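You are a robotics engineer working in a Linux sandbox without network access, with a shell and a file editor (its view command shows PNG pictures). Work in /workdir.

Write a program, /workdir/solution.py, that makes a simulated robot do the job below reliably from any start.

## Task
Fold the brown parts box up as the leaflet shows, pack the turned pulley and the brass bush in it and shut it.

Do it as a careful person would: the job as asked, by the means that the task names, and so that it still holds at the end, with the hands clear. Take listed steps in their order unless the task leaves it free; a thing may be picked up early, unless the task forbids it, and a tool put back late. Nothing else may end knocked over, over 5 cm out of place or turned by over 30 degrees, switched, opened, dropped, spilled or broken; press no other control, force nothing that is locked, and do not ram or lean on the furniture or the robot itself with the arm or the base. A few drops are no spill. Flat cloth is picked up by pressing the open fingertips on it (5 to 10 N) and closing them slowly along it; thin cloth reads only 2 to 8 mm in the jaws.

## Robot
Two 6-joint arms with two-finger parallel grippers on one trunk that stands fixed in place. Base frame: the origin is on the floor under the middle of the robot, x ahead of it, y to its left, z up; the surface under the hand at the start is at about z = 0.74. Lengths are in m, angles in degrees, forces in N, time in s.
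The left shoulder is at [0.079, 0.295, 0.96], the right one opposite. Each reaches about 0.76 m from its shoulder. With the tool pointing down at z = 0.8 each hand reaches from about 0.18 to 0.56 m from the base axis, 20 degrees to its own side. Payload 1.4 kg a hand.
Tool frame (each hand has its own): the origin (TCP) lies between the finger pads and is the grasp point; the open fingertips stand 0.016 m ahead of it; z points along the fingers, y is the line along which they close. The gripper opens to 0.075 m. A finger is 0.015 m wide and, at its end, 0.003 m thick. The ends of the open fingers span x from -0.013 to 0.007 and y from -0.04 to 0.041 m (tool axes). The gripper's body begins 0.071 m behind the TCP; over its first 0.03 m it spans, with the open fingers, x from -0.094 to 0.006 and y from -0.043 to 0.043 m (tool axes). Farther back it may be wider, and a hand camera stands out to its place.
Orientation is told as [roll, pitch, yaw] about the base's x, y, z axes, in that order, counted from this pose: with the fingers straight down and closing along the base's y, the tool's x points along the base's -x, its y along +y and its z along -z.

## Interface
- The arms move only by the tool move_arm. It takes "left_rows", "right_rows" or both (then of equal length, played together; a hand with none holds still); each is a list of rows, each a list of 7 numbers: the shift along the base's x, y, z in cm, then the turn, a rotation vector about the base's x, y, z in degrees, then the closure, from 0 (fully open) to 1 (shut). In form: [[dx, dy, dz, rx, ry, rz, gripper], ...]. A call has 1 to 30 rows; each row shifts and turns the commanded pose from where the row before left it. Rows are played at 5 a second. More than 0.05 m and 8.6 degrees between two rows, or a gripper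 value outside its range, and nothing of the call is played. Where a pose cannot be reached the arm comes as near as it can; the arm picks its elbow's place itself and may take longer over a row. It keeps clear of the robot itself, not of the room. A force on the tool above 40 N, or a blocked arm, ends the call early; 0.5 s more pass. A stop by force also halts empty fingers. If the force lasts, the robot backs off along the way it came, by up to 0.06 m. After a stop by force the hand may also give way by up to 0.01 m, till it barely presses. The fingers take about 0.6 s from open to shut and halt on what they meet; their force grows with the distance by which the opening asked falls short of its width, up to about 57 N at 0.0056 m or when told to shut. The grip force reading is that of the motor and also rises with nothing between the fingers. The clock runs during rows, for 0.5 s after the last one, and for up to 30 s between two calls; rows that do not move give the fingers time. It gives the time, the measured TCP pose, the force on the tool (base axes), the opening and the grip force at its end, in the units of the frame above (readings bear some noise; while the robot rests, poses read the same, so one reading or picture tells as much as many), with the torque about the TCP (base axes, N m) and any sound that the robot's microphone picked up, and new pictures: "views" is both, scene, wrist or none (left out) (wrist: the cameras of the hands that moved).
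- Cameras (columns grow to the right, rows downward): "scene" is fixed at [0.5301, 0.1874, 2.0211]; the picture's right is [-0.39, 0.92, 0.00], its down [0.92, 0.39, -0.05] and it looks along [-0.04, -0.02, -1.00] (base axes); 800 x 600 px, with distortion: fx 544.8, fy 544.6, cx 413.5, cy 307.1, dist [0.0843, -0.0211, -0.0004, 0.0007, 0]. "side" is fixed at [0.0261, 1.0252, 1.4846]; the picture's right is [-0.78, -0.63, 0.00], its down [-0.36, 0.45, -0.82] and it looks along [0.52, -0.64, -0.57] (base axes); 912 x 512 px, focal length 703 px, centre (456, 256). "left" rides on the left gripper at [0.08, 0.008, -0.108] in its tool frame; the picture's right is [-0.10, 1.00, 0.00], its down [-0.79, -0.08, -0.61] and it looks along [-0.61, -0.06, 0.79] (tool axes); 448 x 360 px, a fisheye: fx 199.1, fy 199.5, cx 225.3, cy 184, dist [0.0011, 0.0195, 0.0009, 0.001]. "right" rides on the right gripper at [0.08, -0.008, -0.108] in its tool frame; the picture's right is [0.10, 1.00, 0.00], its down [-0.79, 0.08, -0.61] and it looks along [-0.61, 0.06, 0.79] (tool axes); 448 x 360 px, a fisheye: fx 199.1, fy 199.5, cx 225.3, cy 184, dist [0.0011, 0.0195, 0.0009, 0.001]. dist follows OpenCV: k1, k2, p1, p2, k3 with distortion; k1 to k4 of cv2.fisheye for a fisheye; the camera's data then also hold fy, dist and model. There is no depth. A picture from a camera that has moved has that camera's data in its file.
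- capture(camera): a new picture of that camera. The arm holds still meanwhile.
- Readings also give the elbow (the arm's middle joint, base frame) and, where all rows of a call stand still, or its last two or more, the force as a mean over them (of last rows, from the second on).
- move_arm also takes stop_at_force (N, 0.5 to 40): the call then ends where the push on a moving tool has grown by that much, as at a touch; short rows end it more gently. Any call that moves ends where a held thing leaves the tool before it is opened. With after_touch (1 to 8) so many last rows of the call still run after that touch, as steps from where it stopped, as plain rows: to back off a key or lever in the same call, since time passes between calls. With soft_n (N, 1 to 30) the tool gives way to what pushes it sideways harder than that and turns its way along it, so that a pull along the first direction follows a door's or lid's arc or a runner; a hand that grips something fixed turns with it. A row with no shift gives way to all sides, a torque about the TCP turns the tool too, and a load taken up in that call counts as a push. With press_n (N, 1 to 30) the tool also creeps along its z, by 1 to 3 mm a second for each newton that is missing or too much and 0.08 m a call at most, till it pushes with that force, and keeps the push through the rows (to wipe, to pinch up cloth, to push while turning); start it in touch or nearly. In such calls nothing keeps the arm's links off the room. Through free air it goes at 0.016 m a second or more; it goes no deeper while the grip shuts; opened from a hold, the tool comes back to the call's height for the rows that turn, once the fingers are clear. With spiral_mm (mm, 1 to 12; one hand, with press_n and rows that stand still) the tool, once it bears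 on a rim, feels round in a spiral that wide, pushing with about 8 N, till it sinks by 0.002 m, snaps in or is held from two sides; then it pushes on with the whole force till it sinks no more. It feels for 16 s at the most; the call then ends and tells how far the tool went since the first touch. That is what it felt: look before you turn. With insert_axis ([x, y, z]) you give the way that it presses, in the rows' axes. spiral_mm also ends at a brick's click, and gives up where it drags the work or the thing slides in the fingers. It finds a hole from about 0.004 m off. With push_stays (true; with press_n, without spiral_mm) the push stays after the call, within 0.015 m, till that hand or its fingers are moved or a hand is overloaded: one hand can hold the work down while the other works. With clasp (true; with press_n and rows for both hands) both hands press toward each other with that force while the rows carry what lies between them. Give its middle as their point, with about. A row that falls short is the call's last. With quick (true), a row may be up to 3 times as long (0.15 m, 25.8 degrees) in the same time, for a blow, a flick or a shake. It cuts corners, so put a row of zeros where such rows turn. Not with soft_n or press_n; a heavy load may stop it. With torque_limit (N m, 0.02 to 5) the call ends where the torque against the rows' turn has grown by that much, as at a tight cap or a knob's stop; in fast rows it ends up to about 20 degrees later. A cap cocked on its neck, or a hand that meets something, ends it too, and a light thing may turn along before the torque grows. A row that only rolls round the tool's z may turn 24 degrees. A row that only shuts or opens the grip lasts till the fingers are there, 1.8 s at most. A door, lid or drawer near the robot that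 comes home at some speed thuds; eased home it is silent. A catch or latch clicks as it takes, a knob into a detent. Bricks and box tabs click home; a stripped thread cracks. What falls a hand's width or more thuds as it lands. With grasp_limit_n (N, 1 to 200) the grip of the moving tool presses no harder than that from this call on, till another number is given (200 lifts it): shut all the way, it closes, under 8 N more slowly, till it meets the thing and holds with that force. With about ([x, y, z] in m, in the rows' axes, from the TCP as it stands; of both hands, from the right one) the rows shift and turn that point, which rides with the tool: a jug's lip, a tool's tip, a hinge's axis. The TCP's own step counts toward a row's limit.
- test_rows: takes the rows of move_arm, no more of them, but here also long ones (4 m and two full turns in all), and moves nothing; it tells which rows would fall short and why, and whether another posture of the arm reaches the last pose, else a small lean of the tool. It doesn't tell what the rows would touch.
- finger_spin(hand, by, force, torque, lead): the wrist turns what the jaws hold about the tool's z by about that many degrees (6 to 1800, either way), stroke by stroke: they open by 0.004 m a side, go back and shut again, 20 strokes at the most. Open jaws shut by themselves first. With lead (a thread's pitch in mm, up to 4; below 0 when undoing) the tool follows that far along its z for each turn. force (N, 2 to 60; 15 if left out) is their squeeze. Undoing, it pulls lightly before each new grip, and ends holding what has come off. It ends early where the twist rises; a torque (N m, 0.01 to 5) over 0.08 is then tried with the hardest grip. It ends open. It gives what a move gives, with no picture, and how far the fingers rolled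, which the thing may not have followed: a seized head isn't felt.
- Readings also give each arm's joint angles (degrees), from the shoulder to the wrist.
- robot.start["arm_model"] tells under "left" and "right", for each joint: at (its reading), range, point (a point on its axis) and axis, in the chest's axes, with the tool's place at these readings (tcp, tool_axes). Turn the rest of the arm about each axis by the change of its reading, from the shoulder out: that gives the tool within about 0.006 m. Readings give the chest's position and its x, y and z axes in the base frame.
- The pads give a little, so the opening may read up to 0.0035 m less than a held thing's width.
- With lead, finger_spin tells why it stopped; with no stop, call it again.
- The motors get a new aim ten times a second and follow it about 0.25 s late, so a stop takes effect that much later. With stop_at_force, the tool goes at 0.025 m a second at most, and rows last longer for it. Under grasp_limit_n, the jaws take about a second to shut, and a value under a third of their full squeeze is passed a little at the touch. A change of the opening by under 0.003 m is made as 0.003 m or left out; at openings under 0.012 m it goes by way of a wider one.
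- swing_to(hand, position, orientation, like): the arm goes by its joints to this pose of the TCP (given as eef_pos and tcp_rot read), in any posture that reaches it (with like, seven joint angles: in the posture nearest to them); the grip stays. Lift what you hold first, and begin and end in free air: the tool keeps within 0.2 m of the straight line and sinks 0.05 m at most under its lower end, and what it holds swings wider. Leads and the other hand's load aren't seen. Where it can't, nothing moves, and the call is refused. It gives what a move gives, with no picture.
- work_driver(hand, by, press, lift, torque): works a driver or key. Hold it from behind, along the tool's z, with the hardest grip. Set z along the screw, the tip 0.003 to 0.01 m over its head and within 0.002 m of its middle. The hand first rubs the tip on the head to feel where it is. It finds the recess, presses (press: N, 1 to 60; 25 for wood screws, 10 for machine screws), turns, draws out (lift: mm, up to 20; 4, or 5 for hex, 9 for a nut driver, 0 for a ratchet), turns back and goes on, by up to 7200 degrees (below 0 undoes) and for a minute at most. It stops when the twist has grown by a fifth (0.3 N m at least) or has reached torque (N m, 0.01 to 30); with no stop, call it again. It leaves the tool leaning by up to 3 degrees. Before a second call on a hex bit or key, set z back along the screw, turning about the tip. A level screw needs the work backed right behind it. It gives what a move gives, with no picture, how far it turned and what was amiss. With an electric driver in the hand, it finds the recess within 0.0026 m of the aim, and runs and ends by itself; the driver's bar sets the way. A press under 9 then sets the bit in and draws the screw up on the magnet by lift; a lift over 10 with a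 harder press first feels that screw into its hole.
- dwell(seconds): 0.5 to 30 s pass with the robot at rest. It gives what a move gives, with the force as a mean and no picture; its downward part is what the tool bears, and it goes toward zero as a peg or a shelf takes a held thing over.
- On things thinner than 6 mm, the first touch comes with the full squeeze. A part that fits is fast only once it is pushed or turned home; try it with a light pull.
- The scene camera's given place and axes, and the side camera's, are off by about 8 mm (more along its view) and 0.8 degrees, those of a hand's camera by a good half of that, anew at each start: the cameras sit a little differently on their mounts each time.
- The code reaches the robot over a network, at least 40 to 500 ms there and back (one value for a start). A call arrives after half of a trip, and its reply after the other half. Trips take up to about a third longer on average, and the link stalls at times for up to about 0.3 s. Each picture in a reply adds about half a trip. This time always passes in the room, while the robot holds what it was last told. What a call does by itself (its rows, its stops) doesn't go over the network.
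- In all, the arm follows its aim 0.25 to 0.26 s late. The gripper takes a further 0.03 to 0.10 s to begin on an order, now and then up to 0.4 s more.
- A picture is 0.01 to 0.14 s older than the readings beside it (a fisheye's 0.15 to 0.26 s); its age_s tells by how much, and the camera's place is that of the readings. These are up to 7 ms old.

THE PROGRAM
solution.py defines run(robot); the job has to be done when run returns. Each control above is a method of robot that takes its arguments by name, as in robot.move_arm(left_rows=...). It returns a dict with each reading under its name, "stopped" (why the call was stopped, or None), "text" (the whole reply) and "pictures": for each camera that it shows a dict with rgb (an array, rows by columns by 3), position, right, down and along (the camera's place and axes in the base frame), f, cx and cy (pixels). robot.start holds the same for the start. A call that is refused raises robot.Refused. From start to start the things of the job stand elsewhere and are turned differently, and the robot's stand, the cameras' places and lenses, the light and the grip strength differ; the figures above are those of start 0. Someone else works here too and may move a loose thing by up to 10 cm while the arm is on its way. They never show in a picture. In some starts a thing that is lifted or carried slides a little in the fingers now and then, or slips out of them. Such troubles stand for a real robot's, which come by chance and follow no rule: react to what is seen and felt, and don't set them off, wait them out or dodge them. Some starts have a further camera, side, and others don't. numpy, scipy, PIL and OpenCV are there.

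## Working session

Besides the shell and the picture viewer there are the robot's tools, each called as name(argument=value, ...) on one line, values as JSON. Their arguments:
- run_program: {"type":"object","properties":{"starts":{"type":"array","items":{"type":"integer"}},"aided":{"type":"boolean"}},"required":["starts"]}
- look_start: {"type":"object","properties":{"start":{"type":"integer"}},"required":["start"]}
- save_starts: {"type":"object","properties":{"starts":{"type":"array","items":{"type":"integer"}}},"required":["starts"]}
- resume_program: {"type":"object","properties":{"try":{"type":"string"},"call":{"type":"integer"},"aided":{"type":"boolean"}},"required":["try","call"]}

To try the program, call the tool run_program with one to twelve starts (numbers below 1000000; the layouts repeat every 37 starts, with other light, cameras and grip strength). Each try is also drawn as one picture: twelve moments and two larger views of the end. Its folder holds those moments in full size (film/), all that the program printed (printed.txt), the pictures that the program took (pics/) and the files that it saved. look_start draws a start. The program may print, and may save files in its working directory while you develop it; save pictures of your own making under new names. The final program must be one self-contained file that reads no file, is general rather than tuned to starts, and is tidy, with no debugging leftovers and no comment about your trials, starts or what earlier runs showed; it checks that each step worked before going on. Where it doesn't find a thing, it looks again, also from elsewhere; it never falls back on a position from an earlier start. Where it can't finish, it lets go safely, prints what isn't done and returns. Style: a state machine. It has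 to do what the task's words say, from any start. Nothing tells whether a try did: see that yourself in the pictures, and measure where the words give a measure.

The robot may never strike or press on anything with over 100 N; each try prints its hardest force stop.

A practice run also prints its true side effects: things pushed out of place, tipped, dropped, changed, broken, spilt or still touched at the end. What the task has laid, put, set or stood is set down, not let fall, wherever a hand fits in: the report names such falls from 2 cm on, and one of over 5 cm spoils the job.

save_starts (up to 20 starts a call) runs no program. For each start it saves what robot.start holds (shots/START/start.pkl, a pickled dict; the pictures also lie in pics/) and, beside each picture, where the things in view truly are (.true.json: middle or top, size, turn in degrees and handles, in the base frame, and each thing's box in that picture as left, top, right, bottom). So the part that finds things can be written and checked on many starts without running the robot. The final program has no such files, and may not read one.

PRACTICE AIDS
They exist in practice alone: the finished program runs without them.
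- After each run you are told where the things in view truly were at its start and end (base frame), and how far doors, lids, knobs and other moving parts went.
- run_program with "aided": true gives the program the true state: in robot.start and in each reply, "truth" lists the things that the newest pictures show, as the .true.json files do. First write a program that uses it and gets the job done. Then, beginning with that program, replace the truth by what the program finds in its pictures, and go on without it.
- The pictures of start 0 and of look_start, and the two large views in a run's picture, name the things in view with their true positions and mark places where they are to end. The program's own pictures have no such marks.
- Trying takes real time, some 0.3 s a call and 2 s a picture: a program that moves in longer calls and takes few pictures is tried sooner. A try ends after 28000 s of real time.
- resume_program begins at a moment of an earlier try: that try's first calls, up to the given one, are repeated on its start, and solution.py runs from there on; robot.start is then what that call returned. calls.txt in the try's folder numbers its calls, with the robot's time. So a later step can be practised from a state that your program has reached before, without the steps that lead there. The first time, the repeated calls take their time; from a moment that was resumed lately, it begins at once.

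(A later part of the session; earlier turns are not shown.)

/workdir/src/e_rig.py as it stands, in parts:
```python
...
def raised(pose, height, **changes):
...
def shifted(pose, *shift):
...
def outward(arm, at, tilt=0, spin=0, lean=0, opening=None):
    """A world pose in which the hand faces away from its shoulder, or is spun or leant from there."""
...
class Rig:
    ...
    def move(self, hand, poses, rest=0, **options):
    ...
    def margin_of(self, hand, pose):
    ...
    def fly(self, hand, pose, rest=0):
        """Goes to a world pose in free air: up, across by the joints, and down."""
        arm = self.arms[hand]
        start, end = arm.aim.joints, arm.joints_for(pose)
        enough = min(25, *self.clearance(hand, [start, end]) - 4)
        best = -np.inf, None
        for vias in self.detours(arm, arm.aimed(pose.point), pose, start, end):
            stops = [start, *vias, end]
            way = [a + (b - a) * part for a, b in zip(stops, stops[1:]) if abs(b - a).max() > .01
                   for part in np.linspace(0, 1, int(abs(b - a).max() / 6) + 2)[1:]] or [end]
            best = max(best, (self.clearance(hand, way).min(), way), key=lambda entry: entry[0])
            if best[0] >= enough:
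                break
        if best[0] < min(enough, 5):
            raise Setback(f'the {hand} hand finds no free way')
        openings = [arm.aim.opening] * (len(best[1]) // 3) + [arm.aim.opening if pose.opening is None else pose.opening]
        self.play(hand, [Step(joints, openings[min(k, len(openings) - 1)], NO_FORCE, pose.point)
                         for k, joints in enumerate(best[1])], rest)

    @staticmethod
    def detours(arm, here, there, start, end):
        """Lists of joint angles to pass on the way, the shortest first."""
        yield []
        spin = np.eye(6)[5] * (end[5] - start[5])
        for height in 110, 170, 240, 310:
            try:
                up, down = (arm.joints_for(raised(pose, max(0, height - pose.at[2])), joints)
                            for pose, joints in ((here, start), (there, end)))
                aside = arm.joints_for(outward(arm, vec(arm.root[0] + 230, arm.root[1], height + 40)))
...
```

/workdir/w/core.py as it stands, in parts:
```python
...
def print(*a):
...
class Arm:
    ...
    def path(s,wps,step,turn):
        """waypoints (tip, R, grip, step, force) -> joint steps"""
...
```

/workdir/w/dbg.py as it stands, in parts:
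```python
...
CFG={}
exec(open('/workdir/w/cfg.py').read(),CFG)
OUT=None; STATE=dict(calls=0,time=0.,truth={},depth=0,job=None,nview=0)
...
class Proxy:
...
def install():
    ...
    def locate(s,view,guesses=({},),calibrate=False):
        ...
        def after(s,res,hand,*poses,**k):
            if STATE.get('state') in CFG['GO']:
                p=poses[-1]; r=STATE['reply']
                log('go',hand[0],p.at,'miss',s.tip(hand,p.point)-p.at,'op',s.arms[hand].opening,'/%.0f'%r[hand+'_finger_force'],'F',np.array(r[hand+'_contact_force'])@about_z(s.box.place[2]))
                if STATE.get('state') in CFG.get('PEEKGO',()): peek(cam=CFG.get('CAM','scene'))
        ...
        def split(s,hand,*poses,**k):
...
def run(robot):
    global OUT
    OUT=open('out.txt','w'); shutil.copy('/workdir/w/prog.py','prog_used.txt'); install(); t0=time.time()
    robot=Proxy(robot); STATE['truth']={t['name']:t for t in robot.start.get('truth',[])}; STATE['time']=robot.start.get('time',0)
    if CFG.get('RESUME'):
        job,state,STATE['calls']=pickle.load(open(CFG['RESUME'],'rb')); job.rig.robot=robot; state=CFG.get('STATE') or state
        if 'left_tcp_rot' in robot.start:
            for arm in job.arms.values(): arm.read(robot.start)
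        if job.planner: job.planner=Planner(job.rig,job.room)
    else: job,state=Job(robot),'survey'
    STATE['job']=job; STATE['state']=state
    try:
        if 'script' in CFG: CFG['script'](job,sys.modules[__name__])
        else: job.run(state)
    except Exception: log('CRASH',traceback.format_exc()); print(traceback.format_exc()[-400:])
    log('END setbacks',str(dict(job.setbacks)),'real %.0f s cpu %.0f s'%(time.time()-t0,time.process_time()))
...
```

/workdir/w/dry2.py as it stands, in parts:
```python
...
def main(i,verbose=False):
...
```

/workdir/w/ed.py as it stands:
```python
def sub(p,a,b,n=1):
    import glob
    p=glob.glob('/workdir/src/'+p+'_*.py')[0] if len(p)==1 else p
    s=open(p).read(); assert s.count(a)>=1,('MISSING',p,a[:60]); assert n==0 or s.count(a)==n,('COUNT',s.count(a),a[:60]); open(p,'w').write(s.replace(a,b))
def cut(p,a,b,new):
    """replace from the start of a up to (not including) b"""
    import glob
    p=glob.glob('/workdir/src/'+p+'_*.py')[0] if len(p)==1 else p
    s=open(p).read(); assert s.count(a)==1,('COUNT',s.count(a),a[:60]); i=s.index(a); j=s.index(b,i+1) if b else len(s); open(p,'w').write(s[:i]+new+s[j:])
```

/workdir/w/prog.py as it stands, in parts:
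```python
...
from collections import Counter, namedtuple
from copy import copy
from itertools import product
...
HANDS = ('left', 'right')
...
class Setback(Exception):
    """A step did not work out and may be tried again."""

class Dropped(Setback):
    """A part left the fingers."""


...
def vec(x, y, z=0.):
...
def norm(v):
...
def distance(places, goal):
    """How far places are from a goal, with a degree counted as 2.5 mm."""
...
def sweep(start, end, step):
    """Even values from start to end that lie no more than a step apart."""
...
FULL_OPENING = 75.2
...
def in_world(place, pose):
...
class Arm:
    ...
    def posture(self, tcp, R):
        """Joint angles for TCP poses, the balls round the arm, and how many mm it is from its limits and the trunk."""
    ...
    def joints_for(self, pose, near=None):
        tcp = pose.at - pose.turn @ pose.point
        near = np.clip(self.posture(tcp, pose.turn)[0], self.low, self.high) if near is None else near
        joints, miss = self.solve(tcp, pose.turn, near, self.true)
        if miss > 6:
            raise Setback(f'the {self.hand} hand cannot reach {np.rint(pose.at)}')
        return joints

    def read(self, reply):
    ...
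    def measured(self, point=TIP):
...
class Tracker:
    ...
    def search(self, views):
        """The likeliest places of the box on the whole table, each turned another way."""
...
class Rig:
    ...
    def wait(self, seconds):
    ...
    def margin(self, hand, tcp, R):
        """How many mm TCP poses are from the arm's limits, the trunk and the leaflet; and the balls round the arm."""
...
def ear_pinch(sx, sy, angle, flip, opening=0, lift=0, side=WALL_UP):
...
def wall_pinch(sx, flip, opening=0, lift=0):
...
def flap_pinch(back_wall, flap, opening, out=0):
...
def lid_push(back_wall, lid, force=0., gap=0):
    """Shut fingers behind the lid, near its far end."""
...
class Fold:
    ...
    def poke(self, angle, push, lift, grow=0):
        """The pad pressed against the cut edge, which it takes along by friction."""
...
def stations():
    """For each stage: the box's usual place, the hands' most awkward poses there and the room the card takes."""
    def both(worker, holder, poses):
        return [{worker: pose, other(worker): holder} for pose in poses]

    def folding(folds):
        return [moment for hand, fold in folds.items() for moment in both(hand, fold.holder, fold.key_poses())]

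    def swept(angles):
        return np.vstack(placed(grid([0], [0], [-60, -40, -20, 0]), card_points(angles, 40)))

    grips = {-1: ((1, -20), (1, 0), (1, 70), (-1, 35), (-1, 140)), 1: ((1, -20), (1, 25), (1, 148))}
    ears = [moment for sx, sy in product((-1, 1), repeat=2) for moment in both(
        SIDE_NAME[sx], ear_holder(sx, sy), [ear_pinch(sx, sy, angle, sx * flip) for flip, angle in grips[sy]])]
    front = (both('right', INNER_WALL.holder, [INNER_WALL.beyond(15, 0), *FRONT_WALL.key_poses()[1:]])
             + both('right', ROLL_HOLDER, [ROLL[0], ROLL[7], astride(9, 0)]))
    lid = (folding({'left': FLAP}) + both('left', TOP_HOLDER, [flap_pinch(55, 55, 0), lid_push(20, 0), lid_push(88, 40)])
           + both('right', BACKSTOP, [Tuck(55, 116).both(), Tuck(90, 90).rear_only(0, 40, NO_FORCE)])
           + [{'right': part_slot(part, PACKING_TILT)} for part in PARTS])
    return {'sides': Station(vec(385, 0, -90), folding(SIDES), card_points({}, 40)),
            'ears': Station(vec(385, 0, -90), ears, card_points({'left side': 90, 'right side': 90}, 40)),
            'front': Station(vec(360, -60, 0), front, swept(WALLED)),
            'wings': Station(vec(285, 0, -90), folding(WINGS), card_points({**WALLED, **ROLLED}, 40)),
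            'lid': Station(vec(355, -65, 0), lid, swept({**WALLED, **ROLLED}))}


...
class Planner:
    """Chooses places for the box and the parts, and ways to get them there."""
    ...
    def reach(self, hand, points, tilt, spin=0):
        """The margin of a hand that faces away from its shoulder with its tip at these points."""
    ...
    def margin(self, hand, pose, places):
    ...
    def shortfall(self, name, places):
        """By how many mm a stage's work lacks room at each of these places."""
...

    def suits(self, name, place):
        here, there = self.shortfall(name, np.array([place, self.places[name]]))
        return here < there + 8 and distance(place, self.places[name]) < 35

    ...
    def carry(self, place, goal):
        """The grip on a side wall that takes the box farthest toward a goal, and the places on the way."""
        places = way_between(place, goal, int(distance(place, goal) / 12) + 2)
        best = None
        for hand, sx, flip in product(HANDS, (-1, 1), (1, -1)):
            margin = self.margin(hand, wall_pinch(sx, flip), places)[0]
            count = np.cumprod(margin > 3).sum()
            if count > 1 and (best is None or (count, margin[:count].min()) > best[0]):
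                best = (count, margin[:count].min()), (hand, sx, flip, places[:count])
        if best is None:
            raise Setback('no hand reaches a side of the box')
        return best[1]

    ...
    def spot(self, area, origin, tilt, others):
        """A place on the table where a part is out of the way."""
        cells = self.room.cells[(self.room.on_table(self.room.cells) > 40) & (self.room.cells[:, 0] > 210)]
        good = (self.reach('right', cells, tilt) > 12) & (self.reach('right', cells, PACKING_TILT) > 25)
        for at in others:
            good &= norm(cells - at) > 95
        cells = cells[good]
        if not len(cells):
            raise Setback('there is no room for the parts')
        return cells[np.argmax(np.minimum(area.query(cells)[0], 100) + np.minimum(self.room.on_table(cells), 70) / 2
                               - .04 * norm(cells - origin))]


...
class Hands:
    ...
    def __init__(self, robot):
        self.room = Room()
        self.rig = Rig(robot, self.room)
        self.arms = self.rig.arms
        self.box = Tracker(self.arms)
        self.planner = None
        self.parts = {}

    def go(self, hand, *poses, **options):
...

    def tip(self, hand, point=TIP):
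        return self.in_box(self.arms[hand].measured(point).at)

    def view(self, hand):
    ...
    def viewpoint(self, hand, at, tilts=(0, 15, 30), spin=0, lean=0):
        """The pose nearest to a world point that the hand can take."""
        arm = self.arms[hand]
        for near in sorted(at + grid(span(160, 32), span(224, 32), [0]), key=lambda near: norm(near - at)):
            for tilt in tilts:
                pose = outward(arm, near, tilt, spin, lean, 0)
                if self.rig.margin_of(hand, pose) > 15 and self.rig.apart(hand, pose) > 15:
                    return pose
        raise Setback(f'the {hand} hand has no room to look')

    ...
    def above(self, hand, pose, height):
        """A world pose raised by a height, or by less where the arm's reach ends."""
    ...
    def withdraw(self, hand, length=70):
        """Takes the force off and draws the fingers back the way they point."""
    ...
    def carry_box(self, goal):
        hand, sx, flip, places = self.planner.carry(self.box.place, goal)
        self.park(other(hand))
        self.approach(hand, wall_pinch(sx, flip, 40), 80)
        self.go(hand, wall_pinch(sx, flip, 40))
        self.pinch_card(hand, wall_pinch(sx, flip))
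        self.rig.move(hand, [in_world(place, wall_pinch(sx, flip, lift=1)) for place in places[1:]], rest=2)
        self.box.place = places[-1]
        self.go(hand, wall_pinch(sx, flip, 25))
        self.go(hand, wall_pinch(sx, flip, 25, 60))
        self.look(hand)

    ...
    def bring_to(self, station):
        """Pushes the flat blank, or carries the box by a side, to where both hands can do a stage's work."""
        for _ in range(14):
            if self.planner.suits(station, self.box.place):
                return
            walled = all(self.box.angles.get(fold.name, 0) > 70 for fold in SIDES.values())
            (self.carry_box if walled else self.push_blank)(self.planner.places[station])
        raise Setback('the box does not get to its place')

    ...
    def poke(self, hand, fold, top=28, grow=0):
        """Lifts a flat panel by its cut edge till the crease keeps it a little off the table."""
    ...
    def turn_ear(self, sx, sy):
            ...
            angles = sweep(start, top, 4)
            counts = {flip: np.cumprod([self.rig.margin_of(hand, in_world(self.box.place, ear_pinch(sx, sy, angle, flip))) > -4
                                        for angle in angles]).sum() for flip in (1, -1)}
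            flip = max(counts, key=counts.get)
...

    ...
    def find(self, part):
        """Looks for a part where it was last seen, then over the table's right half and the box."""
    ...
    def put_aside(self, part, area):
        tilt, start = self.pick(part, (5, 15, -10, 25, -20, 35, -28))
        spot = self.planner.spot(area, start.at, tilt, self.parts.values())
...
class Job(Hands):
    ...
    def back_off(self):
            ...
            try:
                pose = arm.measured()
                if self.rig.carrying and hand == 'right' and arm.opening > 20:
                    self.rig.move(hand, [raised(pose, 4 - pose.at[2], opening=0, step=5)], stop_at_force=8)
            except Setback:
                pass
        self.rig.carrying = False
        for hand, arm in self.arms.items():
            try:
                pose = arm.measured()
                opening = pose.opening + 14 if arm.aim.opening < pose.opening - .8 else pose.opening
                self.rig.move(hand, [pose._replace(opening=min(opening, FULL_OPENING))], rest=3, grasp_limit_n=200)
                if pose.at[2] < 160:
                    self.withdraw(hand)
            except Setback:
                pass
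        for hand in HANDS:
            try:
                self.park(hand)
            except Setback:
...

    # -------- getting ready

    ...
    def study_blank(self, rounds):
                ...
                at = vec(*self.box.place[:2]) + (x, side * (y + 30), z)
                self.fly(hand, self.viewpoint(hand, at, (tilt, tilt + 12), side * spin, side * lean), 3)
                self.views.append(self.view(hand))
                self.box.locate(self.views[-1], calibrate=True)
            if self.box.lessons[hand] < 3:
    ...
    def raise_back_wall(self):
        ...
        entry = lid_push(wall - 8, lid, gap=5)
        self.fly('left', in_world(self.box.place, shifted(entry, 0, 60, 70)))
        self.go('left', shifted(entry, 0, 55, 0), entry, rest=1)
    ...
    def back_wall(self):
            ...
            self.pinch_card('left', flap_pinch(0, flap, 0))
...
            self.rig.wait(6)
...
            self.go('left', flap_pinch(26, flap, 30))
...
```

View /tmp/v.png

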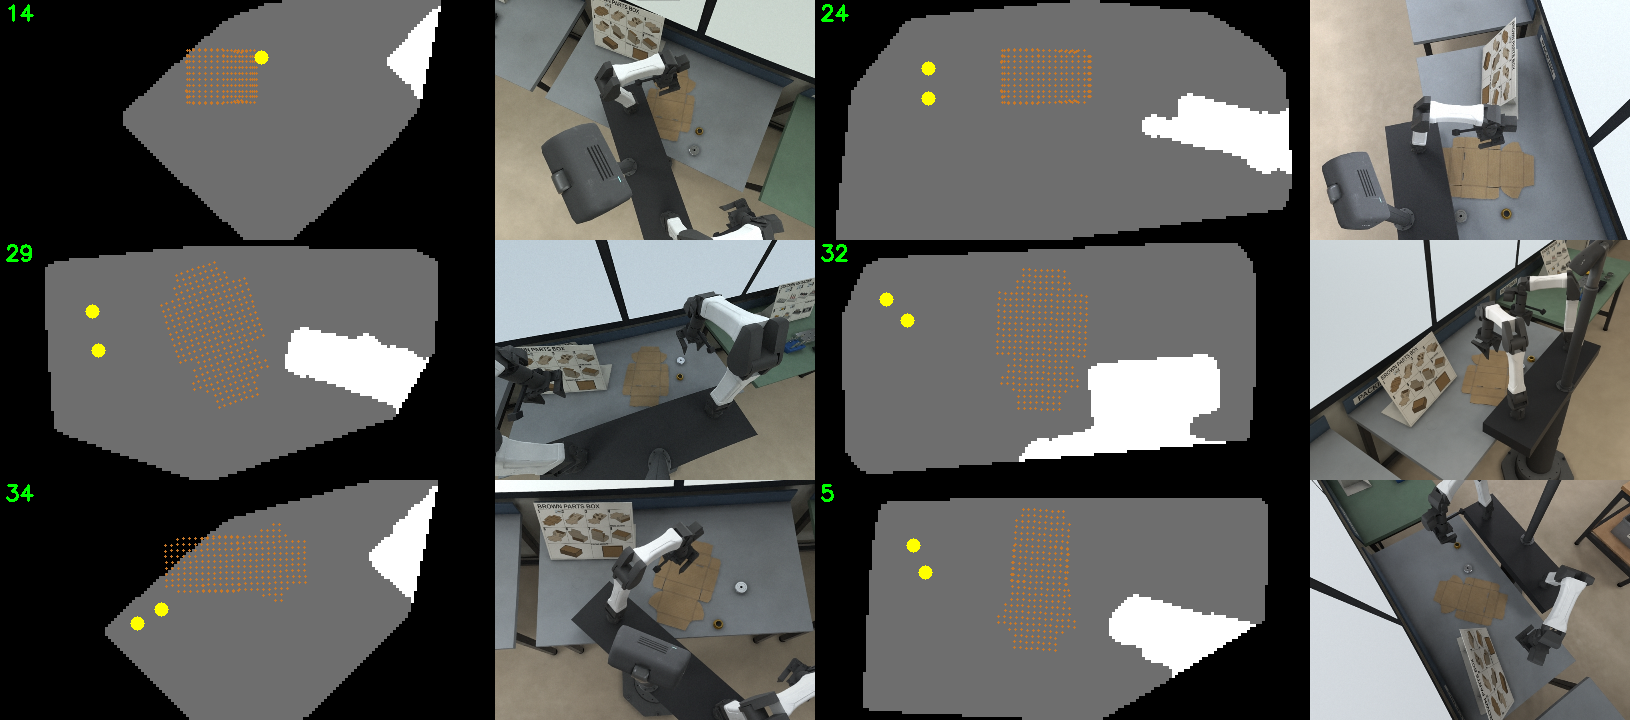

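```bash
cd /workdir && cat > /tmp/e1.py <<'EOF'
import sys; sys.path.insert(0,'/workdir/w')
from ed import *
cut('e',"    @staticmethod\n    def detours","\x00",'') if False else None
s=open('/workdir/src/e_rig.py').read()
s=s[:s.index("    @staticmethod\n    def detours")]+'''    def detours(self, arm, here, there, start, end):
        """Lists of joint angles to pass on the way, the shortest first."""
        def joints(pose, near=None):
            return [arm.joints_for(pose, near)] if arm.posture(pose.at - pose.turn @ pose.point, pose.turn)[2] > 0 else []

        yield []
        spin = np.eye(6)[5] * (end[5] - start[5])
        for height in 110, 170, 240, 310:
            up, down = (joints(raised(pose, max(0, height - pose.at[2])), near) or [near]
                        for pose, near in ((here, start), (there, end)))
            yield from (up + down, up + [up[0] + spin] + down, up + [down[0] - spin] + down)
            for x, share in product((270, 340), (.5, 1, 0)):
                at = vec(x, here.at[1] + share * (there.at[1] - here.at[1]), height + 30)
                yield up + joints(outward(arm, at, 10)) + down

    def park(self, hand):
        """Takes a hand to its own side, as far from the work as the leaflet allows."""
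        def merit(pose):
            away = norm((self.clutter - pose.at)[:, :2]).min(initial=200)
            return min(self.margin_of(hand, pose), 40) + .15 * away - .05 * pose.at[2] - .02 * abs(pose.at[1])

        side = 1 if hand == 'left' else -1
        self.fly(hand, max((outward(self.arms[hand], vec(x, side * y, z), opening=0) for z in (170, 290)
                            for x, y in ((290, 300), (250, 350), (240, 420), (200, 490))), key=merit))


'''
open('/workdir/src/e_rig.py','w').write(s)
sub('j',"""                self.fly(hand, self.viewpoint(hand, at, (tilt, tilt + 12), side * spin, side * lean), 3)
                self.views.append(self.view(hand))
                self.box.locate(self.views[-1], calibrate=True)""","""                with suppress(NoWay):
                    self.fly(hand, self.viewpoint(hand, at, (tilt, tilt + 12), side * spin, side * lean), 3)
                    self.views.append(self.view(hand))
                    self.box.locate(self.views[-1], calibrate=True)""")
sub('a',"from copy import copy","from contextlib import suppress\nfrom copy import copy")
sub('a',"class Dropped(Setback):",'''class NoWay(Setback):
    """A hand cannot get to a pose; it has not moved."""


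class Dropped(Setback):''')
sub('b',"raise Setback(f'the {self.hand} hand cannot reach","raise NoWay(f'the {self.hand} hand cannot reach")
sub('e',"raise Setback(f'the {hand} hand finds no free way')","raise NoWay(f'the {hand} hand finds no free way')")
sub('h',"raise Setback(f'the {hand} hand has no room to look')","raise NoWay(f'the {hand} hand has no room to look')")
cut('j',"            try:\n                pose = arm.measured()\n                if self.rig.carrying","    # -------- getting ready",'''            if self.rig.carrying and hand == 'right' and arm.opening > 20:
                with suppress(Setback):
                    pose = arm.measured()
                    self.rig.move(hand, [raised(pose, 4 - pose.at[2], opening=0, step=5)], stop_at_force=8)
        self.rig.carrying = False
        for hand, arm in self.arms.items():
            with suppress(Setback):
                pose = arm.measured()
                opening = pose.opening + 14 if arm.aim.opening < pose.opening - .8 else pose.opening
                self.rig.move(hand, [pose._replace(opening=min(opening, FULL_OPENING))], rest=3, grasp_limit_n=200)
                if pose.at[2] < 160:
                    self.withdraw(hand)
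        for hand in HANDS:
            with suppress(Setback):
                self.park(hand)

''')
sub('g',"[flap_pinch(55, 55, 0), lid_push(20, 0), lid_push(88, 40)])","[\n        flap_pinch(55, 55, 0), shifted(lid_push(10, 0), 0, 55, 0), lid_push(88, 40)])")
sub('g',"""    def suits(self, name, place):
        here, there = self.shortfall(name, np.array([place, self.places[name]]))
        return here < there + 8 and distance(place, self.places[name]) < 35""","""    def suits(self, name, place, lenience=0):
        here, there = self.shortfall(name, np.array([place, self.places[name]]))
        return here < there + 8 + 2 * lenience and distance(place, self.places[name]) < 35 + 6 * lenience""")
sub('h',"""        for _ in range(14):
            if self.planner.suits(station, self.box.place):""","""        for _ in range(14):
            if self.planner.suits(station, self.box.place, self.near_misses[station]):""")
sub('h',"""            walled = all(""","""            self.near_misses[station] += distance(self.box.place, self.planner.places[station]) < 70
            walled = all(""")
sub('h',"        self.parts = {}\n","        self.parts, self.near_misses = {}, Counter()\n")
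sub('h',"        self.go(hand, wall_pinch(sx, flip, 25, 60))\n","        self.rig.move(hand, [self.above(hand, in_world(self.box.place, wall_pinch(sx, flip, 25)), 60)])\n")
sub('/workdir/w/dbg.py',"        if job.planner: job.planner=","        job.__dict__.setdefault('near_misses',Counter()); job.box.__dict__.setdefault('foreign',.08)\n        if job.planner: job.planner=")
EOF
python3 /tmp/e1.py && ./build && w/dryall
```

```text
14 [275. 247. -31.] 5 4 t1159 pack the right hand finds no free way @1626 pack:1878 pick:1554 fly:1322 fly:923
29 [ 380. -40. -109.] 2 4 t1234 shut the left hand cannot reach [436. 44. 163.] @1626 shut:1892 raise_back_wall:1836 fly:1322 fly:912 joints_for:365
32 [ 348. 81. -154.] 9 4 t1151 back_wall the left hand cannot reach [331. 54. 172.] @1626 back_wall:1849 go:1309 move:873 steps:399 joints_for:365
34 [468. 214. 114.] 5 1 t656 front_wall the right hand cannot reach [472. -12. 74.] @1626 front_wall:1739 bring_to:1430 carry_box:1415 move:873 steps:399 joints_for:365
```

```bash
cd /workdir && cat > /tmp/e1.py <<'EOF'
import sys; sys.path.insert(0,'/workdir/w')
from ed import *
sub('g',"margin = self.margin(hand, wall_pinch(sx, flip), places)[0]","margin = np.minimum(*(self.margin(hand, wall_pinch(sx, flip, lift=lift), places)[0] for lift in (0, 40)))")
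sub('j',"shifted(entry, 0, 60, 70)))","shifted(entry, 0, 60, max(0, 80 - entry.at[2]))))")
sub('j',"self.go('left', *(flap_pinch(angle, flap, 0) for angle in sweep(0, 57, 11)), rest=1)\n            self.rig.wait(6)\n            self.go('left', *(flap_pinch(angle, flap, 0) for angle in sweep(57, 26, 11)))",
"lifts = [flap_pinch(angle, flap, 0) for angle in (10, 20, 26, 35, 43, 50, 55, 60)]\n            lifts = [pose for pose in lifts if self.reaches('left', pose)]\n            self.go('left', *lifts, rest=1)\n            self.rig.wait(6)\n            self.go('left', *lifts[:1:-1])")
sub('h',"    def tip(self, hand","""    def reaches(self, hand, pose):
        return self.rig.margin_of(hand, in_world(self.box.place, pose)) > -4

    def tip(self, hand""")
sub('h',"""np.cumprod([self.rig.margin_of(hand, in_world(self.box.place, ear_pinch(sx, sy, angle, flip))) > -4
                                        for angle in angles]).sum() for flip in (1, -1)}""","""np.cumprod([self.reaches(hand, ear_pinch(sx, sy, angle, flip)) for angle in angles]).sum()
                      for flip in (1, -1)}""")
EOF
python3 /tmp/e1.py && ./build && cat > /tmp/t.py <<'EOF'
import sys; sys.path.insert(0,'/workdir/w')
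from dry2 import *
sp=Planner.spot
def spot(s,area,origin,tilt,others):
    at=sp(s,area,origin,tilt,others); print('spot from',np.rint(origin),'tilt',tilt,'others',[np.rint(o) for o in others],'->',at,round(area.query(at)[0]),file=sys.stderr)
    r=s.room; im=np.zeros(r.SHAPE+(3,),np.uint8); im[r.inside>0]=110; im[r.inside>40]=150
    im[...,1][((s.reach('right',r.cells,tilt)>12)&(s.reach('right',r.cells,15)>25)).reshape(r.SHAPE)]+=60
    im=cv2.resize(im,None,fx=4,fy=4,interpolation=0); px=lambda p:(int((p[1]+750)*.4),int((p[0]-100)*.4))
    for p in area.data: cv2.circle(im,px(p),0,(40,120,200),-1)
    cv2.circle(im,px(at),10,(0,255,255),-1); cv2.imwrite('/tmp/v.png',im); return at
Planner.spot=spot
main(14)
EOF
python3 /tmp/t.py; python3 w/dry2.py 29 32 34
```

```text
14 [275. 247. -31.] 5 4 t1159  pack the right hand finds no free way @1629 pack:1883 pick:1557 fly:1325 fly:923spot from [331. -38.   4.] tilt 5 others [array([403.,  58.,   0.])] -> [ 500. -300.    0.] 39
spot from [402.  59.   8.] tilt 5 others [array([ 500., -301.,    0.])] -> [290. 120.   0.] 11
```

View /tmp/v.png

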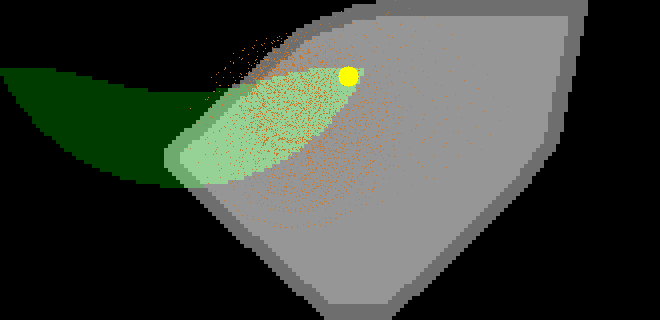

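```bash
cd /workdir && cat > /tmp/e1.py <<'EOF'
import sys; sys.path.insert(0,'/workdir/w')
from ed import *
sub('h',"(5, 15, -10, 25, -20, 35, -28)","(PACKING_TILT, 5, 25, -10, 35, -20, -28)")
sub('g',"norm(cells - at) > 95","norm(cells - at) > 80")
EOF
python3 /tmp/e1.py && ./build && python3 /tmp/t.py; cat > w/cfg.py <<'EOF'
TRACE='push_blank carry_box poke fold_over turn_ear pick set_down back_off raise_back_wall tuck seat_tabs'.split()
PEEK='poke turn_ear fold_over raise_back_wall set_down seat_tabs tuck'.split()
CAM='scene'
MAXSET=2
EOF
cat > w/sm <<'EOF'
#!/usr/bin/env python3
"""summary of the last n runs: setbacks, failed looks, stops"""
import sys,glob,re
n=int(sys.argv[1]) if len(sys.argv)>1 else 1
for d in sorted(glob.glob('/workdir/runs/*'))[-n:]:
    try: L=open(d+'/out.txt').read().splitlines()
    except OSError: print(d,'no log'); continue
    st=[l.split()[-1] for l in L if '=====' in l]
    cnt=lambda k:sum(k in l for l in L)
    print(d[14:],'last',st[-1] if st else '-','push',cnt(' push_blank '),'carry',cnt(' carry_box '),'seat',sum('seat_tabs' in l and 'TRUE' not in l for l in L),'FAIL',cnt(' FAIL '),' '.join(L[-1].split()[:2]),L[-1][L[-1].find('real'):])
    state=''
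    for k,l in enumerate(L):
        if '=====' in l: state=l.split()[-1]
        if re.search('SETBACK|STOPPED|CRASH|REFUSED|thud|out of reach',l):
            print('   ',l.split()[0],state,re.sub(r'enter:\d+ ','',' '.join(l.split()[2:]))[:170], '>'+' '.join(L[k+1].split()[4:])[:70] if 'SETBACK' in l and k+1<len(L) and 'TRUE' in L[k+1] else '')
EOF
chmod +x w/sm
```

```text
14 [275. 247. -31.] 13 4 t1392 (-23, ['clear:1700', 'enter:1629', 'run:1618'])spot from [331. -38.   4.] tilt 15 others [array([403.,  58.,   0.])] -> [ 500. -300.    0.] 39
spot from [404.  57.   8.] tilt 15 others [array([ 500., -301.,    0.])] -> [270. 170.   0.] 15
```

run_program(starts=[0,3], aided=true)

```text
start 0: the program ran to its end; ended at 1091 s after 486 calls; force stops 0; side effects: none; picture: runs/077_start0/film.png
truly, at the start (base frame, m): brown parts box middle [0.43, 0.181, 0.741], turned -91.0 degrees; turned pulley middle [0.38, -0.016, 0.748], turned 135.0 degrees; brown parts box inside top [0.432, 0.181, 0.743], turned -91.0 degrees; brass bush middle [0.573, -0.073, 0.749], turned -154.0 degrees; brown parts box front wall middle [0.34, 0.182, 0.741], turned to -0.0 degrees (shut 90.0, open 0.0); brown parts box wall top middle [0.307, 0.182, 0.741], turned to -0.0 degrees (shut 90.0, open 0.0); brown parts box inner wall middle [0.275, 0.183, 0.741], turned to -0.0 degrees (shut 90.0, open 0.0); brown parts box left front ear middle [0.344, 0.302, 0.741], turned to -0.0 degrees (shut 90.0, open 0.0); brown parts box left side middle [0.432, 0.301, 0.741], turned to -0.0 degrees (shut 90.0, open 0.0); brown parts box right front ear middle [0.341, 0.061, 0.741], turned to -0.0 degrees (shut 90.0, open 0.0); brown parts box right side middle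 [0.429, 0.06, 0.741], turned to -0.0 degrees (shut 90.0, open 0.0); brown parts box back wall middle [0.521, 0.179, 0.741], turned to -0.0 degrees (shut 90.0, open 0.0); brown parts box left back ear middle [0.52, 0.3, 0.741], turned to 0.0 degrees (shut 90.0, open 0.0); brown parts box right back ear middle [0.516, 0.059, 0.741], turned to 0.0 degrees (shut 90.0, open 0.0); brown parts box lid middle [0.607, 0.178, 0.741], turned to -0.0 degrees (shut 90.0, open 0.0); brown parts box left lid wing middle [0.611, 0.286, 0.741], turned to 0.0 degrees (shut 90.0, open 0.0)
truly, at the end (base frame, m): brown parts box middle [0.347, -0.068, 0.742], turned -1.0 degrees; turned pulley middle [0.38, -0.372, 0.748], turned 38.0 degrees; brown parts box inside top [0.347, -0.066, 0.743], turned -1.0 degrees; brass bush middle [0.574, -0.347, 0.749], turned 177.0 degrees; brown parts box lid middle [0.35, 0.108, 0.741], turned to 0.1 degrees (shut 90.0, open 0.0); brown parts box left lid wing middle [0.264, 0.113, 0.762], turned to 92.2 degrees (shut 90.0, open 0.0); brown parts box right lid wing middle [0.433, 0.11, 0.762], turned to 100.9 degrees (shut 90.0, open 0.0); brown parts box left back ear middle [0.285, -0.007, 0.771], turned to 87.3 degrees (shut 90.0, open 0.0); brown parts box back wall middle [0.348, 0.023, 0.742], turned to -0.1 degrees (shut 90.0, open 0.0); brown parts box right back ear middle [0.41, -0.009, 0.77], turned to 85.7 degrees (shut 90.0, open 0.0); brown parts box lid flap middle [0.351, 0.189, 0.742], turned to 1.1 degrees (shut 90.0, open 0.0); brown parts box left side middle [0.254, -0.066, 0.771], turned to 88.7 degrees (shut 90.0, open 0.0); brown parts box right side middle [0.438, -0.07, 0.771], turned to 90.3 degrees (shut 90.0, open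 0.0); brown parts box wall top middle [0.345, -0.126, 0.8], turned to 79.8 degrees (shut 90.0, open 0.0); brown parts box inner wall middle [0.345, -0.123, 0.772], turned to 99.4 degrees (shut 90.0, open 0.0); brown parts box front wall middle [0.345, -0.13, 0.771], turned to 89.6 degrees (shut 90.0, open 0.0)
truly, parts that move: brown parts box front wall turns from 90 (shut) to 0 (open) degrees: -0 at the start, -0.9 to 90.8 on the way, 89.6 at the end; brown parts box wall top turns from 90 (shut) to 0 (open) degrees: -0 at the start, -0 to 98.2 on the way, 79.8 at the end; brown parts box inner wall turns from 90 (shut) to 0 (open) degrees: -0 at the start, -0 to 111.6 on the way, 99.4 at the end; brown parts box left front ear turns from 90 (shut) to 0 (open) degrees: -0 at the start, -31.4 to 139.6 on the way, 89.6 at the end; brown parts box left side turns from 90 (shut) to 0 (open) degrees: -0 at the start, -0 to 147.8 on the way, 88.7 at the end; brown parts box right front ear turns from 90 (shut) to 0 (open) degrees: -0 at the start, -49.8 to 139.6 on the way, 89.6 at the end; brown parts box right side turns from 90 (shut) to 0 (open) degrees: -0 at the start, -0 to 152.6 on the way, 90.3 at the end; brown parts box back wall turns from 90 (shut) to 0 (open) degrees: -0 at the start, -2 to 1.8 on the way, -0.1 at the end
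clear: the part slipped out of the fingers
flap: the flap does not stand
The box is folded, packed and shut.

start 3: the program ran to its end; ended at 1150 s after 479 calls; force stops 0; side effects: none; picture: runs/077_start3/film.png
truly, at the start (base frame, m): brown parts box middle [0.392, 0.066, 0.741], turned -69.0 degrees; turned pulley middle [0.317, -0.143, 0.748], turned -82.0 degrees; brown parts box inside top [0.394, 0.067, 0.743], turned -69.0 degrees; brass bush middle [0.52, -0.128, 0.749], turned -174.0 degrees; brown parts box left front ear middle [0.267, 0.146, 0.741], turned to -0.0 degrees (shut 90.0, open 0.0); brown parts box left side middle [0.348, 0.178, 0.741], turned to -0.0 degrees (shut 90.0, open 0.0); brown parts box front wall middle [0.308, 0.033, 0.741], turned to -0.0 degrees (shut 90.0, open 0.0); brown parts box wall top middle [0.277, 0.021, 0.741], turned to -0.0 degrees (shut 90.0, open 0.0); brown parts box right front ear middle [0.354, -0.078, 0.741], turned to -0.0 degrees (shut 90.0, open 0.0); brown parts box left back ear middle [0.43, 0.21, 0.741], turned to 0.0 degrees (shut 90.0, open 0.0); brown parts box inner wall middle [0.248, 0.01, 0.741], turned to -0.0 degrees (shut 90.0, open 0.0); brown parts box back wall middle [0.477, 0.099, 0.741], turned to -0.0 degrees (shut 90.0, open 0.0); brown parts box right side middle [0.436, -0.046, 0.741], turned to -0.0 degrees (shut 90.0, open 0.0); brown parts box left lid wing middle [0.52, 0.232, 0.741], turned to 0.0 degrees (shut 90.0, open 0.0); brown parts box lid middle [0.556, 0.13, 0.741], turned to -0.0 degrees (shut 90.0, open 0.0); brown parts box right back ear middle [0.518, -0.014, 0.741], turned to 0.0 degrees (shut 90.0, open 0.0)
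truly, at the end (base frame, m): brown parts box middle [0.353, -0.069, 0.742], turned 0.0 degrees; turned pulley middle [0.324, -0.371, 0.748], turned -153.0 degrees; brown parts box inside top [0.353, -0.067, 0.743], turned 0.0 degrees; brass bush middle [0.554, -0.342, 0.749], turned -175.0 degrees; brown parts box lid middle [0.353, 0.108, 0.741], turned to 0.1 degrees (shut 90.0, open 0.0); brown parts box left lid wing middle [0.27, 0.11, 0.762], turned to 102.7 degrees (shut 90.0, open 0.0); brown parts box right lid wing middle [0.436, 0.11, 0.762], turned to 100.7 degrees (shut 90.0, open 0.0); brown parts box left back ear middle [0.29, -0.009, 0.771], turned to 87.6 degrees (shut 90.0, open 0.0); brown parts box back wall middle [0.353, 0.022, 0.742], turned to -0.1 degrees (shut 90.0, open 0.0); brown parts box right back ear middle [0.415, -0.008, 0.771], turned to 86.2 degrees (shut 90.0, open 0.0); brown parts box lid flap middle [0.353, 0.188, 0.743], turned to 2.7 degrees (shut 90.0, open 0.0); brown parts box left side middle [0.261, -0.069, 0.771], turned to 89.4 degrees (shut 90.0, open 0.0); brown parts box right side middle [0.444, -0.069, 0.771], turned to 90.0 degrees (shut 90.0, open 0.0); brown parts box wall top middle [0.353, -0.127, 0.8], turned to 80.1 degrees (shut 90.0, open 0.0); brown parts box inner wall middle [0.353, -0.123, 0.772], turned to 99.1 degrees (shut 90.0, open 0.0); brown parts box front wall middle [0.353, -0.13, 0.771], turned to 89.6 degrees (shut 90.0, open 0.0)
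truly, parts that move: brown parts box left front ear turns from 90 (shut) to 0 (open) degrees: -0 at the start, -27.3 to 139.5 on the way, 89.6 at the end; brown parts box left side turns from 90 (shut) to 0 (open) degrees: -0 at the start, -0 to 146.3 on the way, 89.4 at the end; brown parts box front wall turns from 90 (shut) to 0 (open) degrees: -0 at the start, -0.2 to 90.6 on the way, 89.6 at the end; brown parts box wall top turns from 90 (shut) to 0 (open) degrees: -0 at the start, -0 to 98.5 on the way, 80.1 at the end; brown parts box right front ear turns from 90 (shut) to 0 (open) degrees: -0 at the start, -28.7 to 139.6 on the way, 89.6 at the end; brown parts box left back ear turns from 90 (shut) to 0 (open) degrees: 0 at the start, -27.3 to 148.5 on the way, 87.6 at the end; brown parts box inner wall turns from 90 (shut) to 0 (open) degrees: -0 at the start, -0 to 110.1 on the way, 99.1 at the end; brown parts box back wall turns from 90 (shut) to 0 (open) degrees: -0 at the start, -3.2 to 0.5 on the way, -0.1 at the end
sides: the left side does not stand
wings: the right wing does not stand
The box is folded, packed and shut.
```

```bash
cd /workdir && w/sm 2
```

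```text
077_start0 last flap push 2 carry 4 seat 2 FAIL 1 486 1089.5 real 593 s cpu 59 s
    40 clear STOPPED stopped in row 16 (right hand): the held thing left the tool; the commanded pose is now the measured one 
    40 clear SETBACK the part slipped out of the fingers @ clear:1700 put_aside:1592 set_down:1578 move:873 play:855 >[430.0 181.0 -90.7] p[383.0 -323.0 8.0] b[573.0 -73.0 9.0]
    322 roll STOPPED stopped in row 1 (right hand): the held thing left the tool; the commanded pose is now the measured one 
    330 roll STOPPED stopped in row 4 (right hand): the held thing left the tool; the commanded pose is now the measured one 
    348 roll STOPPED stopped in row 2 (right hand): the held thing left the tool; the commanded pose is now the measured one 
    458 flap SETBACK the flap does not stand @ flap:1824 >
    485 flap SETBACK the flap does not stand @ flap:1824 >
077_start3 last flap push 2 carry 4 seat 1 FAIL 0 479 1148.6 real 608 s cpu 60 s
    127 sides SETBACK the left side does not stand @ sides:1717 >
    337 roll STOPPED stopped in row 2 (right hand): the held thing left the tool; the commanded pose is now the measured one 
    339 roll STOPPED stopped in row 4 (right hand): the held thing left the tool; the commanded pose is now the measured one 
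    416 wings SETBACK the right wing does not stand @ wings:1818 >
    478 flap SETBACK the flap does not stand @ flap:1824 >
```

```bash
cd /workdir && for s in 0 3; do D=runs/077_start$s w/oo 400 | grep -E 'poke|fold_over|seat|\| T|SETB' | sed -E 's/(left|right) (left|right) /\1 /; s/locate v/v/; s/mv \[[^]]*\] //; s/OK m[0-9]+ c0.0[0-9] \[[^]]*\]//' | cut -c1-110 | grep -v '^[0-9]* fold_over'; done
```

```text
40 SETBACK the part slipped out of the fingers @ enter:1629 clear:1700 put_aside:1592 set_down:1578 move:873 p
130 poke left side > poke [384.0 17.0 -95.8] ls9
147 v49 r  err [8.0 5.3 1.0] | ls86 | T ls87 > fold_over ls87 lfe-14 lbe-14
154 poke right side > poke rs8
171 v52 l  err [7.6 3.4 0.9] | rs87 | T rs90 > fold_over rs90 rfe-23 rbe-23
283 poke right inner wall 85 4 > poke [349.0 -61.0 -1.3] wt41 iw1 l-0
293 v69 r  err [9.0 2.5 0.7] | wt44 | T wt41
303 v70 r  err [9.5 2.4 0.8] | fw48 wt44 iw4 | T fw49 wt42
326 seat_tabs
330 STOPPED stopped in row 4 (right hand): the held thing left the tool; the commanded pose is now the measure
343 seat_tabs
361 TEXT heard: click, click > seat_tabs ls89 fw90 wt80 iw100
369 v73 r  err [8.0 3.2 1.1] | fw89 wt82 iw98 | T fw90 wt80 iw100
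385 poke left wing > poke [282.0 -2.0 -91.1] lw7
402 v78 r  err [8.9 -0.9 1.2] | lw95 | T lw100 > fold_over lw100
409 poke right wing > poke lw93 rw7
426 v81 l  err [8.2 4.8 0.6] | rw96 | T rw101 > fold_over lw92 rw101
443 poke left flap > poke [347.0 -68.0 -1.1] 
457 v86 r  err [9.0 5.6 0.8] | | T  > fold_over 
458 SETBACK the flap does not stand @ enter:1629 flap:1824 > setback 
470 poke left flap > poke 
484 v89 r  err [8.3 6.0 0.8] | | T  > fold_over fl1
485 SETBACK the flap does not stand @ enter:1629 flap:1824 > setback 
111 poke left side > poke [399.0 -22.0 -92.5] ls1
126 v42 r  err [0.1 5.2 0.1] | ls2 | T ls3 > fold_over ls3
127 SETBACK the left side does not stand @ enter:1629 sides:1717 > setback 
139 poke left side > poke ls10
156 v45 r  err [0.3 4.9 0.2] | ls84 | T ls86 > fold_over ls86 lfe-12 lbe-12
163 poke right side > poke [400.0 -21.0 -92.5] rs6
180 v48 l  err [-0.6 1.7 0.3] | rs85 | T rs87 > fold_over rs87 rfe-13 rbe-13
294 poke right inner wall 85 4 > poke [357.0 -60.0 -0.9] rs90 wt40 iw1
304 v65 r  err [-0.4 2.7 0.3] | wt42 | T wt40
314 v66 r  err [-0.7 1.4 0.3] | fw51 wt41 | T fw51 wt41
333 seat_tabs
350 TEXT heard: click, click > seat_tabs [358.0 -59.0 -0.5] ls90 lfe90 rfe90 rbe86 fw90 wt80 iw99
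358 v68 r  err [-2.3 3.5 0.3] | fw88 wt82 iw98 | T fw90 wt80 iw99
374 poke left wing > poke [288.0 -3.0 -90.0] lw6
391 v73 r  err [0.1 0.7 0.4] | lw98 | T lw103 > fold_over lw103
398 poke right wing > poke [291.0 1.0 -87.3] lw126 rw2
415 v76 l  err [-0.6 5.8 -0.4] | rw4 | T rw3 > fold_over lw103
416 SETBACK the right wing does not stand @ enter:1629 wings:1818 > setback 
428 poke right wing > poke [294.0 6.0 -83.3] lw134 rw11
445 v79 l  err [-0.6 5.6 -0.2] | rw96 | T rw101 > fold_over lw103 rw101
462 poke left flap > poke [353.0 -69.0 -0.0] fl1
477 v84 r  err [-3.1 4.6 0.0] | fl2 | T fl3 > fold_over fl3
478 SETBACK the flap does not stand @ enter:1629 flap:1824 > setback 
```

```bash
cd /workdir && ls runs/077_start0/s_4[34]*.pkl runs/077_start3/s_1[01]*.pkl runs/077_start3/s_4[56]*.pkl | tr '\n' ' '; cat >> w/cfg.py <<'EOF'
MAXSET=0
RESUME='/workdir/runs/077_start0/s_442.pkl'
GO=PEEKGO=('flap',)
CAM='side'
def script(job,dbg):
    from prog import FLAP
    job.poke('left',FLAP)
SPLIT=lambda state,hand,fn: True
EOF
grep -n -B8 -A3 'poke left flap' runs/077_start0/out.txt | head -14 | cut -c1-140
```

```text
runs/077_start0/s_430.pkl runs/077_start0/s_437.pkl runs/077_start0/s_440.pkl runs/077_start0/s_443.pkl runs/077_start3/s_101.pkl runs/077_start3/s_103.pkl runs/077_start3/s_105.pkl runs/077_start3/s_108.pkl runs/077_start3/s_11.pkl runs/077_start3/s_111.pkl runs/077_start3/s_456.pkl runs/077_start3/s_459.pkl runs/077_start3/s_462.pkl 142- 427  959.2  TRUE fold_over   lw92 rw101
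143- 427  959.2 ===== flap
144- 427  959.2 carry_box [355.0 -65.0 0.0]
145- 430  967.4  locate v82 r OK  m68 c0.00 [292.3 3.0 -90.5] mv [3.2 0.1 -0.3] err [11.3 5.0 0.3]
146- 437  982.5  locate v83 r OK  m120 c0.00 [354.3 -65.0 -0.1] mv [-0.7 -0.0 -0.1] err [7.3 3.0 1.0]
147- 437  982.5 fold_over left flap
148- 440  987.9  locate v84 r OK  m125 c0.01 [353.5 -62.7 -0.4] mv [-0.8 2.3 -0.4] err [6.5 5.3 0.6]
149- 443  994.5  locate v85 l OK  m71 c0.00 [356.9 -64.9 -0.4] mv [3.4 -2.2 0.1] err [9.9 3.1 0.7]
150: 443  994.5  poke left flap
151- 448 1003.5   TRUE poke [347.0 -68.0 -1.1]  
152- 457 1029.9  locate v86 r OK  m97 c0.01 [355.0 -62.4 -0.3] mv [-1.8 2.5 0.0] err [9.0 5.6 0.8] |  | T 
153- 458 1029.9  TRUE fold_over   
154- 458 1029.9 SETBACK the flap does not stand @ enter:1629 flap:1824
155- 459 1029.9 TRUE setback   
```

```bash
cd /workdir && sed -i 's/s_442.pkl/s_443.pkl/' w/cfg.py && sed -i "s/'miss',s.tip(hand,p.point)-p.at,/'miss',s.tip(hand,p.point)-p.at,*(('rot',turn_of(about_z(-s.box.place[2])@s.arms[hand].measured().turn@p.turn.T)) if CFG.get('ROT') else ()),/" w/dbg.py && echo "ROT=True" >> w/cfg.py && grep -E "^44[0-9] " runs/077_start0/calls.txt | tr '\n' ';'
```

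```text
440 988.0 s capture;441 991.7 s move_arm;442 994.5 s move_arm;443 994.6 s capture;444 998.1 s move_arm;445 999.7 s move_arm;446 1001.1 s move_arm;447 1003.5 s move_arm;448 1003.6 s capture;449 1005.4 s move_arm;
```

resume_program(try="077_start0", call=443, aided=true)

```text
start 0: the program ran to its end; ended at 1016 s after 29 calls; force stops 0; side effects: pk box lid is still touched; picture: runs/078_start0/film.png
truly, at the start (base frame, m): brown parts box middle [0.43, 0.181, 0.741], turned -91.0 degrees; turned pulley middle [0.38, -0.016, 0.748], turned 135.0 degrees; brown parts box inside top [0.432, 0.181, 0.743], turned -91.0 degrees; brass bush middle [0.573, -0.073, 0.749], turned -154.0 degrees; brown parts box front wall middle [0.34, 0.182, 0.741], turned to -0.0 degrees (shut 90.0, open 0.0); brown parts box wall top middle [0.307, 0.182, 0.741], turned to -0.0 degrees (shut 90.0, open 0.0); brown parts box inner wall middle [0.275, 0.183, 0.741], turned to -0.0 degrees (shut 90.0, open 0.0); brown parts box left front ear middle [0.344, 0.302, 0.741], turned to -0.0 degrees (shut 90.0, open 0.0); brown parts box left side middle [0.432, 0.301, 0.741], turned to -0.0 degrees (shut 90.0, open 0.0); brown parts box right front ear middle [0.341, 0.061, 0.741], turned to -0.0 degrees (shut 90.0, open 0.0); brown parts box right side middle [0.429, 0.06, 0.741], turned to -0.0 degrees (shut 90.0, open 0.0); brown parts box back wall middle [0.521, 0.179, 0.741], turned to -0.0 degrees (shut 90.0, open 0.0); brown parts box left back ear middle [0.52, 0.3, 0.741], turned to 0.0 degrees (shut 90.0, open 0.0); brown parts box right back ear middle [0.516, 0.059, 0.741], turned to 0.0 degrees (shut 90.0, open 0.0); brown parts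 box lid middle [0.607, 0.178, 0.741], turned to -0.0 degrees (shut 90.0, open 0.0); brown parts box left lid wing middle [0.611, 0.286, 0.741], turned to 0.0 degrees (shut 90.0, open 0.0)
truly, at the end (base frame, m): brown parts box middle [0.347, -0.068, 0.742], turned -1.0 degrees; turned pulley middle [0.38, -0.372, 0.748], turned 38.0 degrees; brown parts box inside top [0.347, -0.066, 0.743], turned -1.0 degrees; brass bush middle [0.574, -0.347, 0.749], turned 177.0 degrees; brown parts box lid middle [0.35, 0.109, 0.741], turned to 0.1 degrees (shut 90.0, open 0.0); brown parts box lid flap middle [0.352, 0.189, 0.741], turned to 0.0 degrees (shut 90.0, open 0.0); brown parts box back wall middle [0.349, 0.023, 0.741], turned to -0.1 degrees (shut 90.0, open 0.0); brown parts box right lid wing middle [0.433, 0.11, 0.762], turned to 100.9 degrees (shut 90.0, open 0.0); brown parts box left lid wing middle [0.264, 0.113, 0.762], turned to 92.2 degrees (shut 90.0, open 0.0); brown parts box right back ear middle [0.41, -0.009, 0.77], turned to 85.7 degrees (shut 90.0, open 0.0); brown parts box left back ear middle [0.285, -0.007, 0.771], turned to 87.3 degrees (shut 90.0, open 0.0); brown parts box left side middle [0.255, -0.066, 0.771], turned to 88.7 degrees (shut 90.0, open 0.0); brown parts box right side middle [0.438, -0.07, 0.771], turned to 90.4 degrees (shut 90.0, open 0.0); brown parts box inner wall middle [0.346, -0.122, 0.772], turned to 99.4 degrees (shut 90.0, open 0.0); brown parts box front wall middle [0.346, -0.129, 0.771], turned to 89.6 degrees (shut 90.0, open 0.0); brown parts box wall top middle [0.346, -0.126, 0.8], turned to 79.8 degrees (shut 90.0, open 0.0)
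truly, parts that move: brown parts box front wall turns from 90 (shut) to 0 (open) degrees: -0 at the start, -0.9 to 90.8 on the way, 89.6 at the end; brown parts box wall top turns from 90 (shut) to 0 (open) degrees: -0 at the start, -0 to 98.2 on the way, 79.8 at the end; brown parts box inner wall turns from 90 (shut) to 0 (open) degrees: -0 at the start, -0 to 111.6 on the way, 99.4 at the end; brown parts box left front ear turns from 90 (shut) to 0 (open) degrees: -0 at the start, -31.4 to 139.6 on the way, 89.6 at the end; brown parts box left side turns from 90 (shut) to 0 (open) degrees: -0 at the start, -0 to 147.8 on the way, 88.7 at the end; brown parts box right front ear turns from 90 (shut) to 0 (open) degrees: -0 at the start, -49.8 to 139.6 on the way, 89.6 at the end; brown parts box right side turns from 90 (shut) to 0 (open) degrees: -0 at the start, -0 to 152.6 on the way, 90.4 at the end; brown parts box back wall turns from 90 (shut) to 0 (open) degrees: -0 at the start, -2 to 1.8 on the way, -0.1 at the end
```

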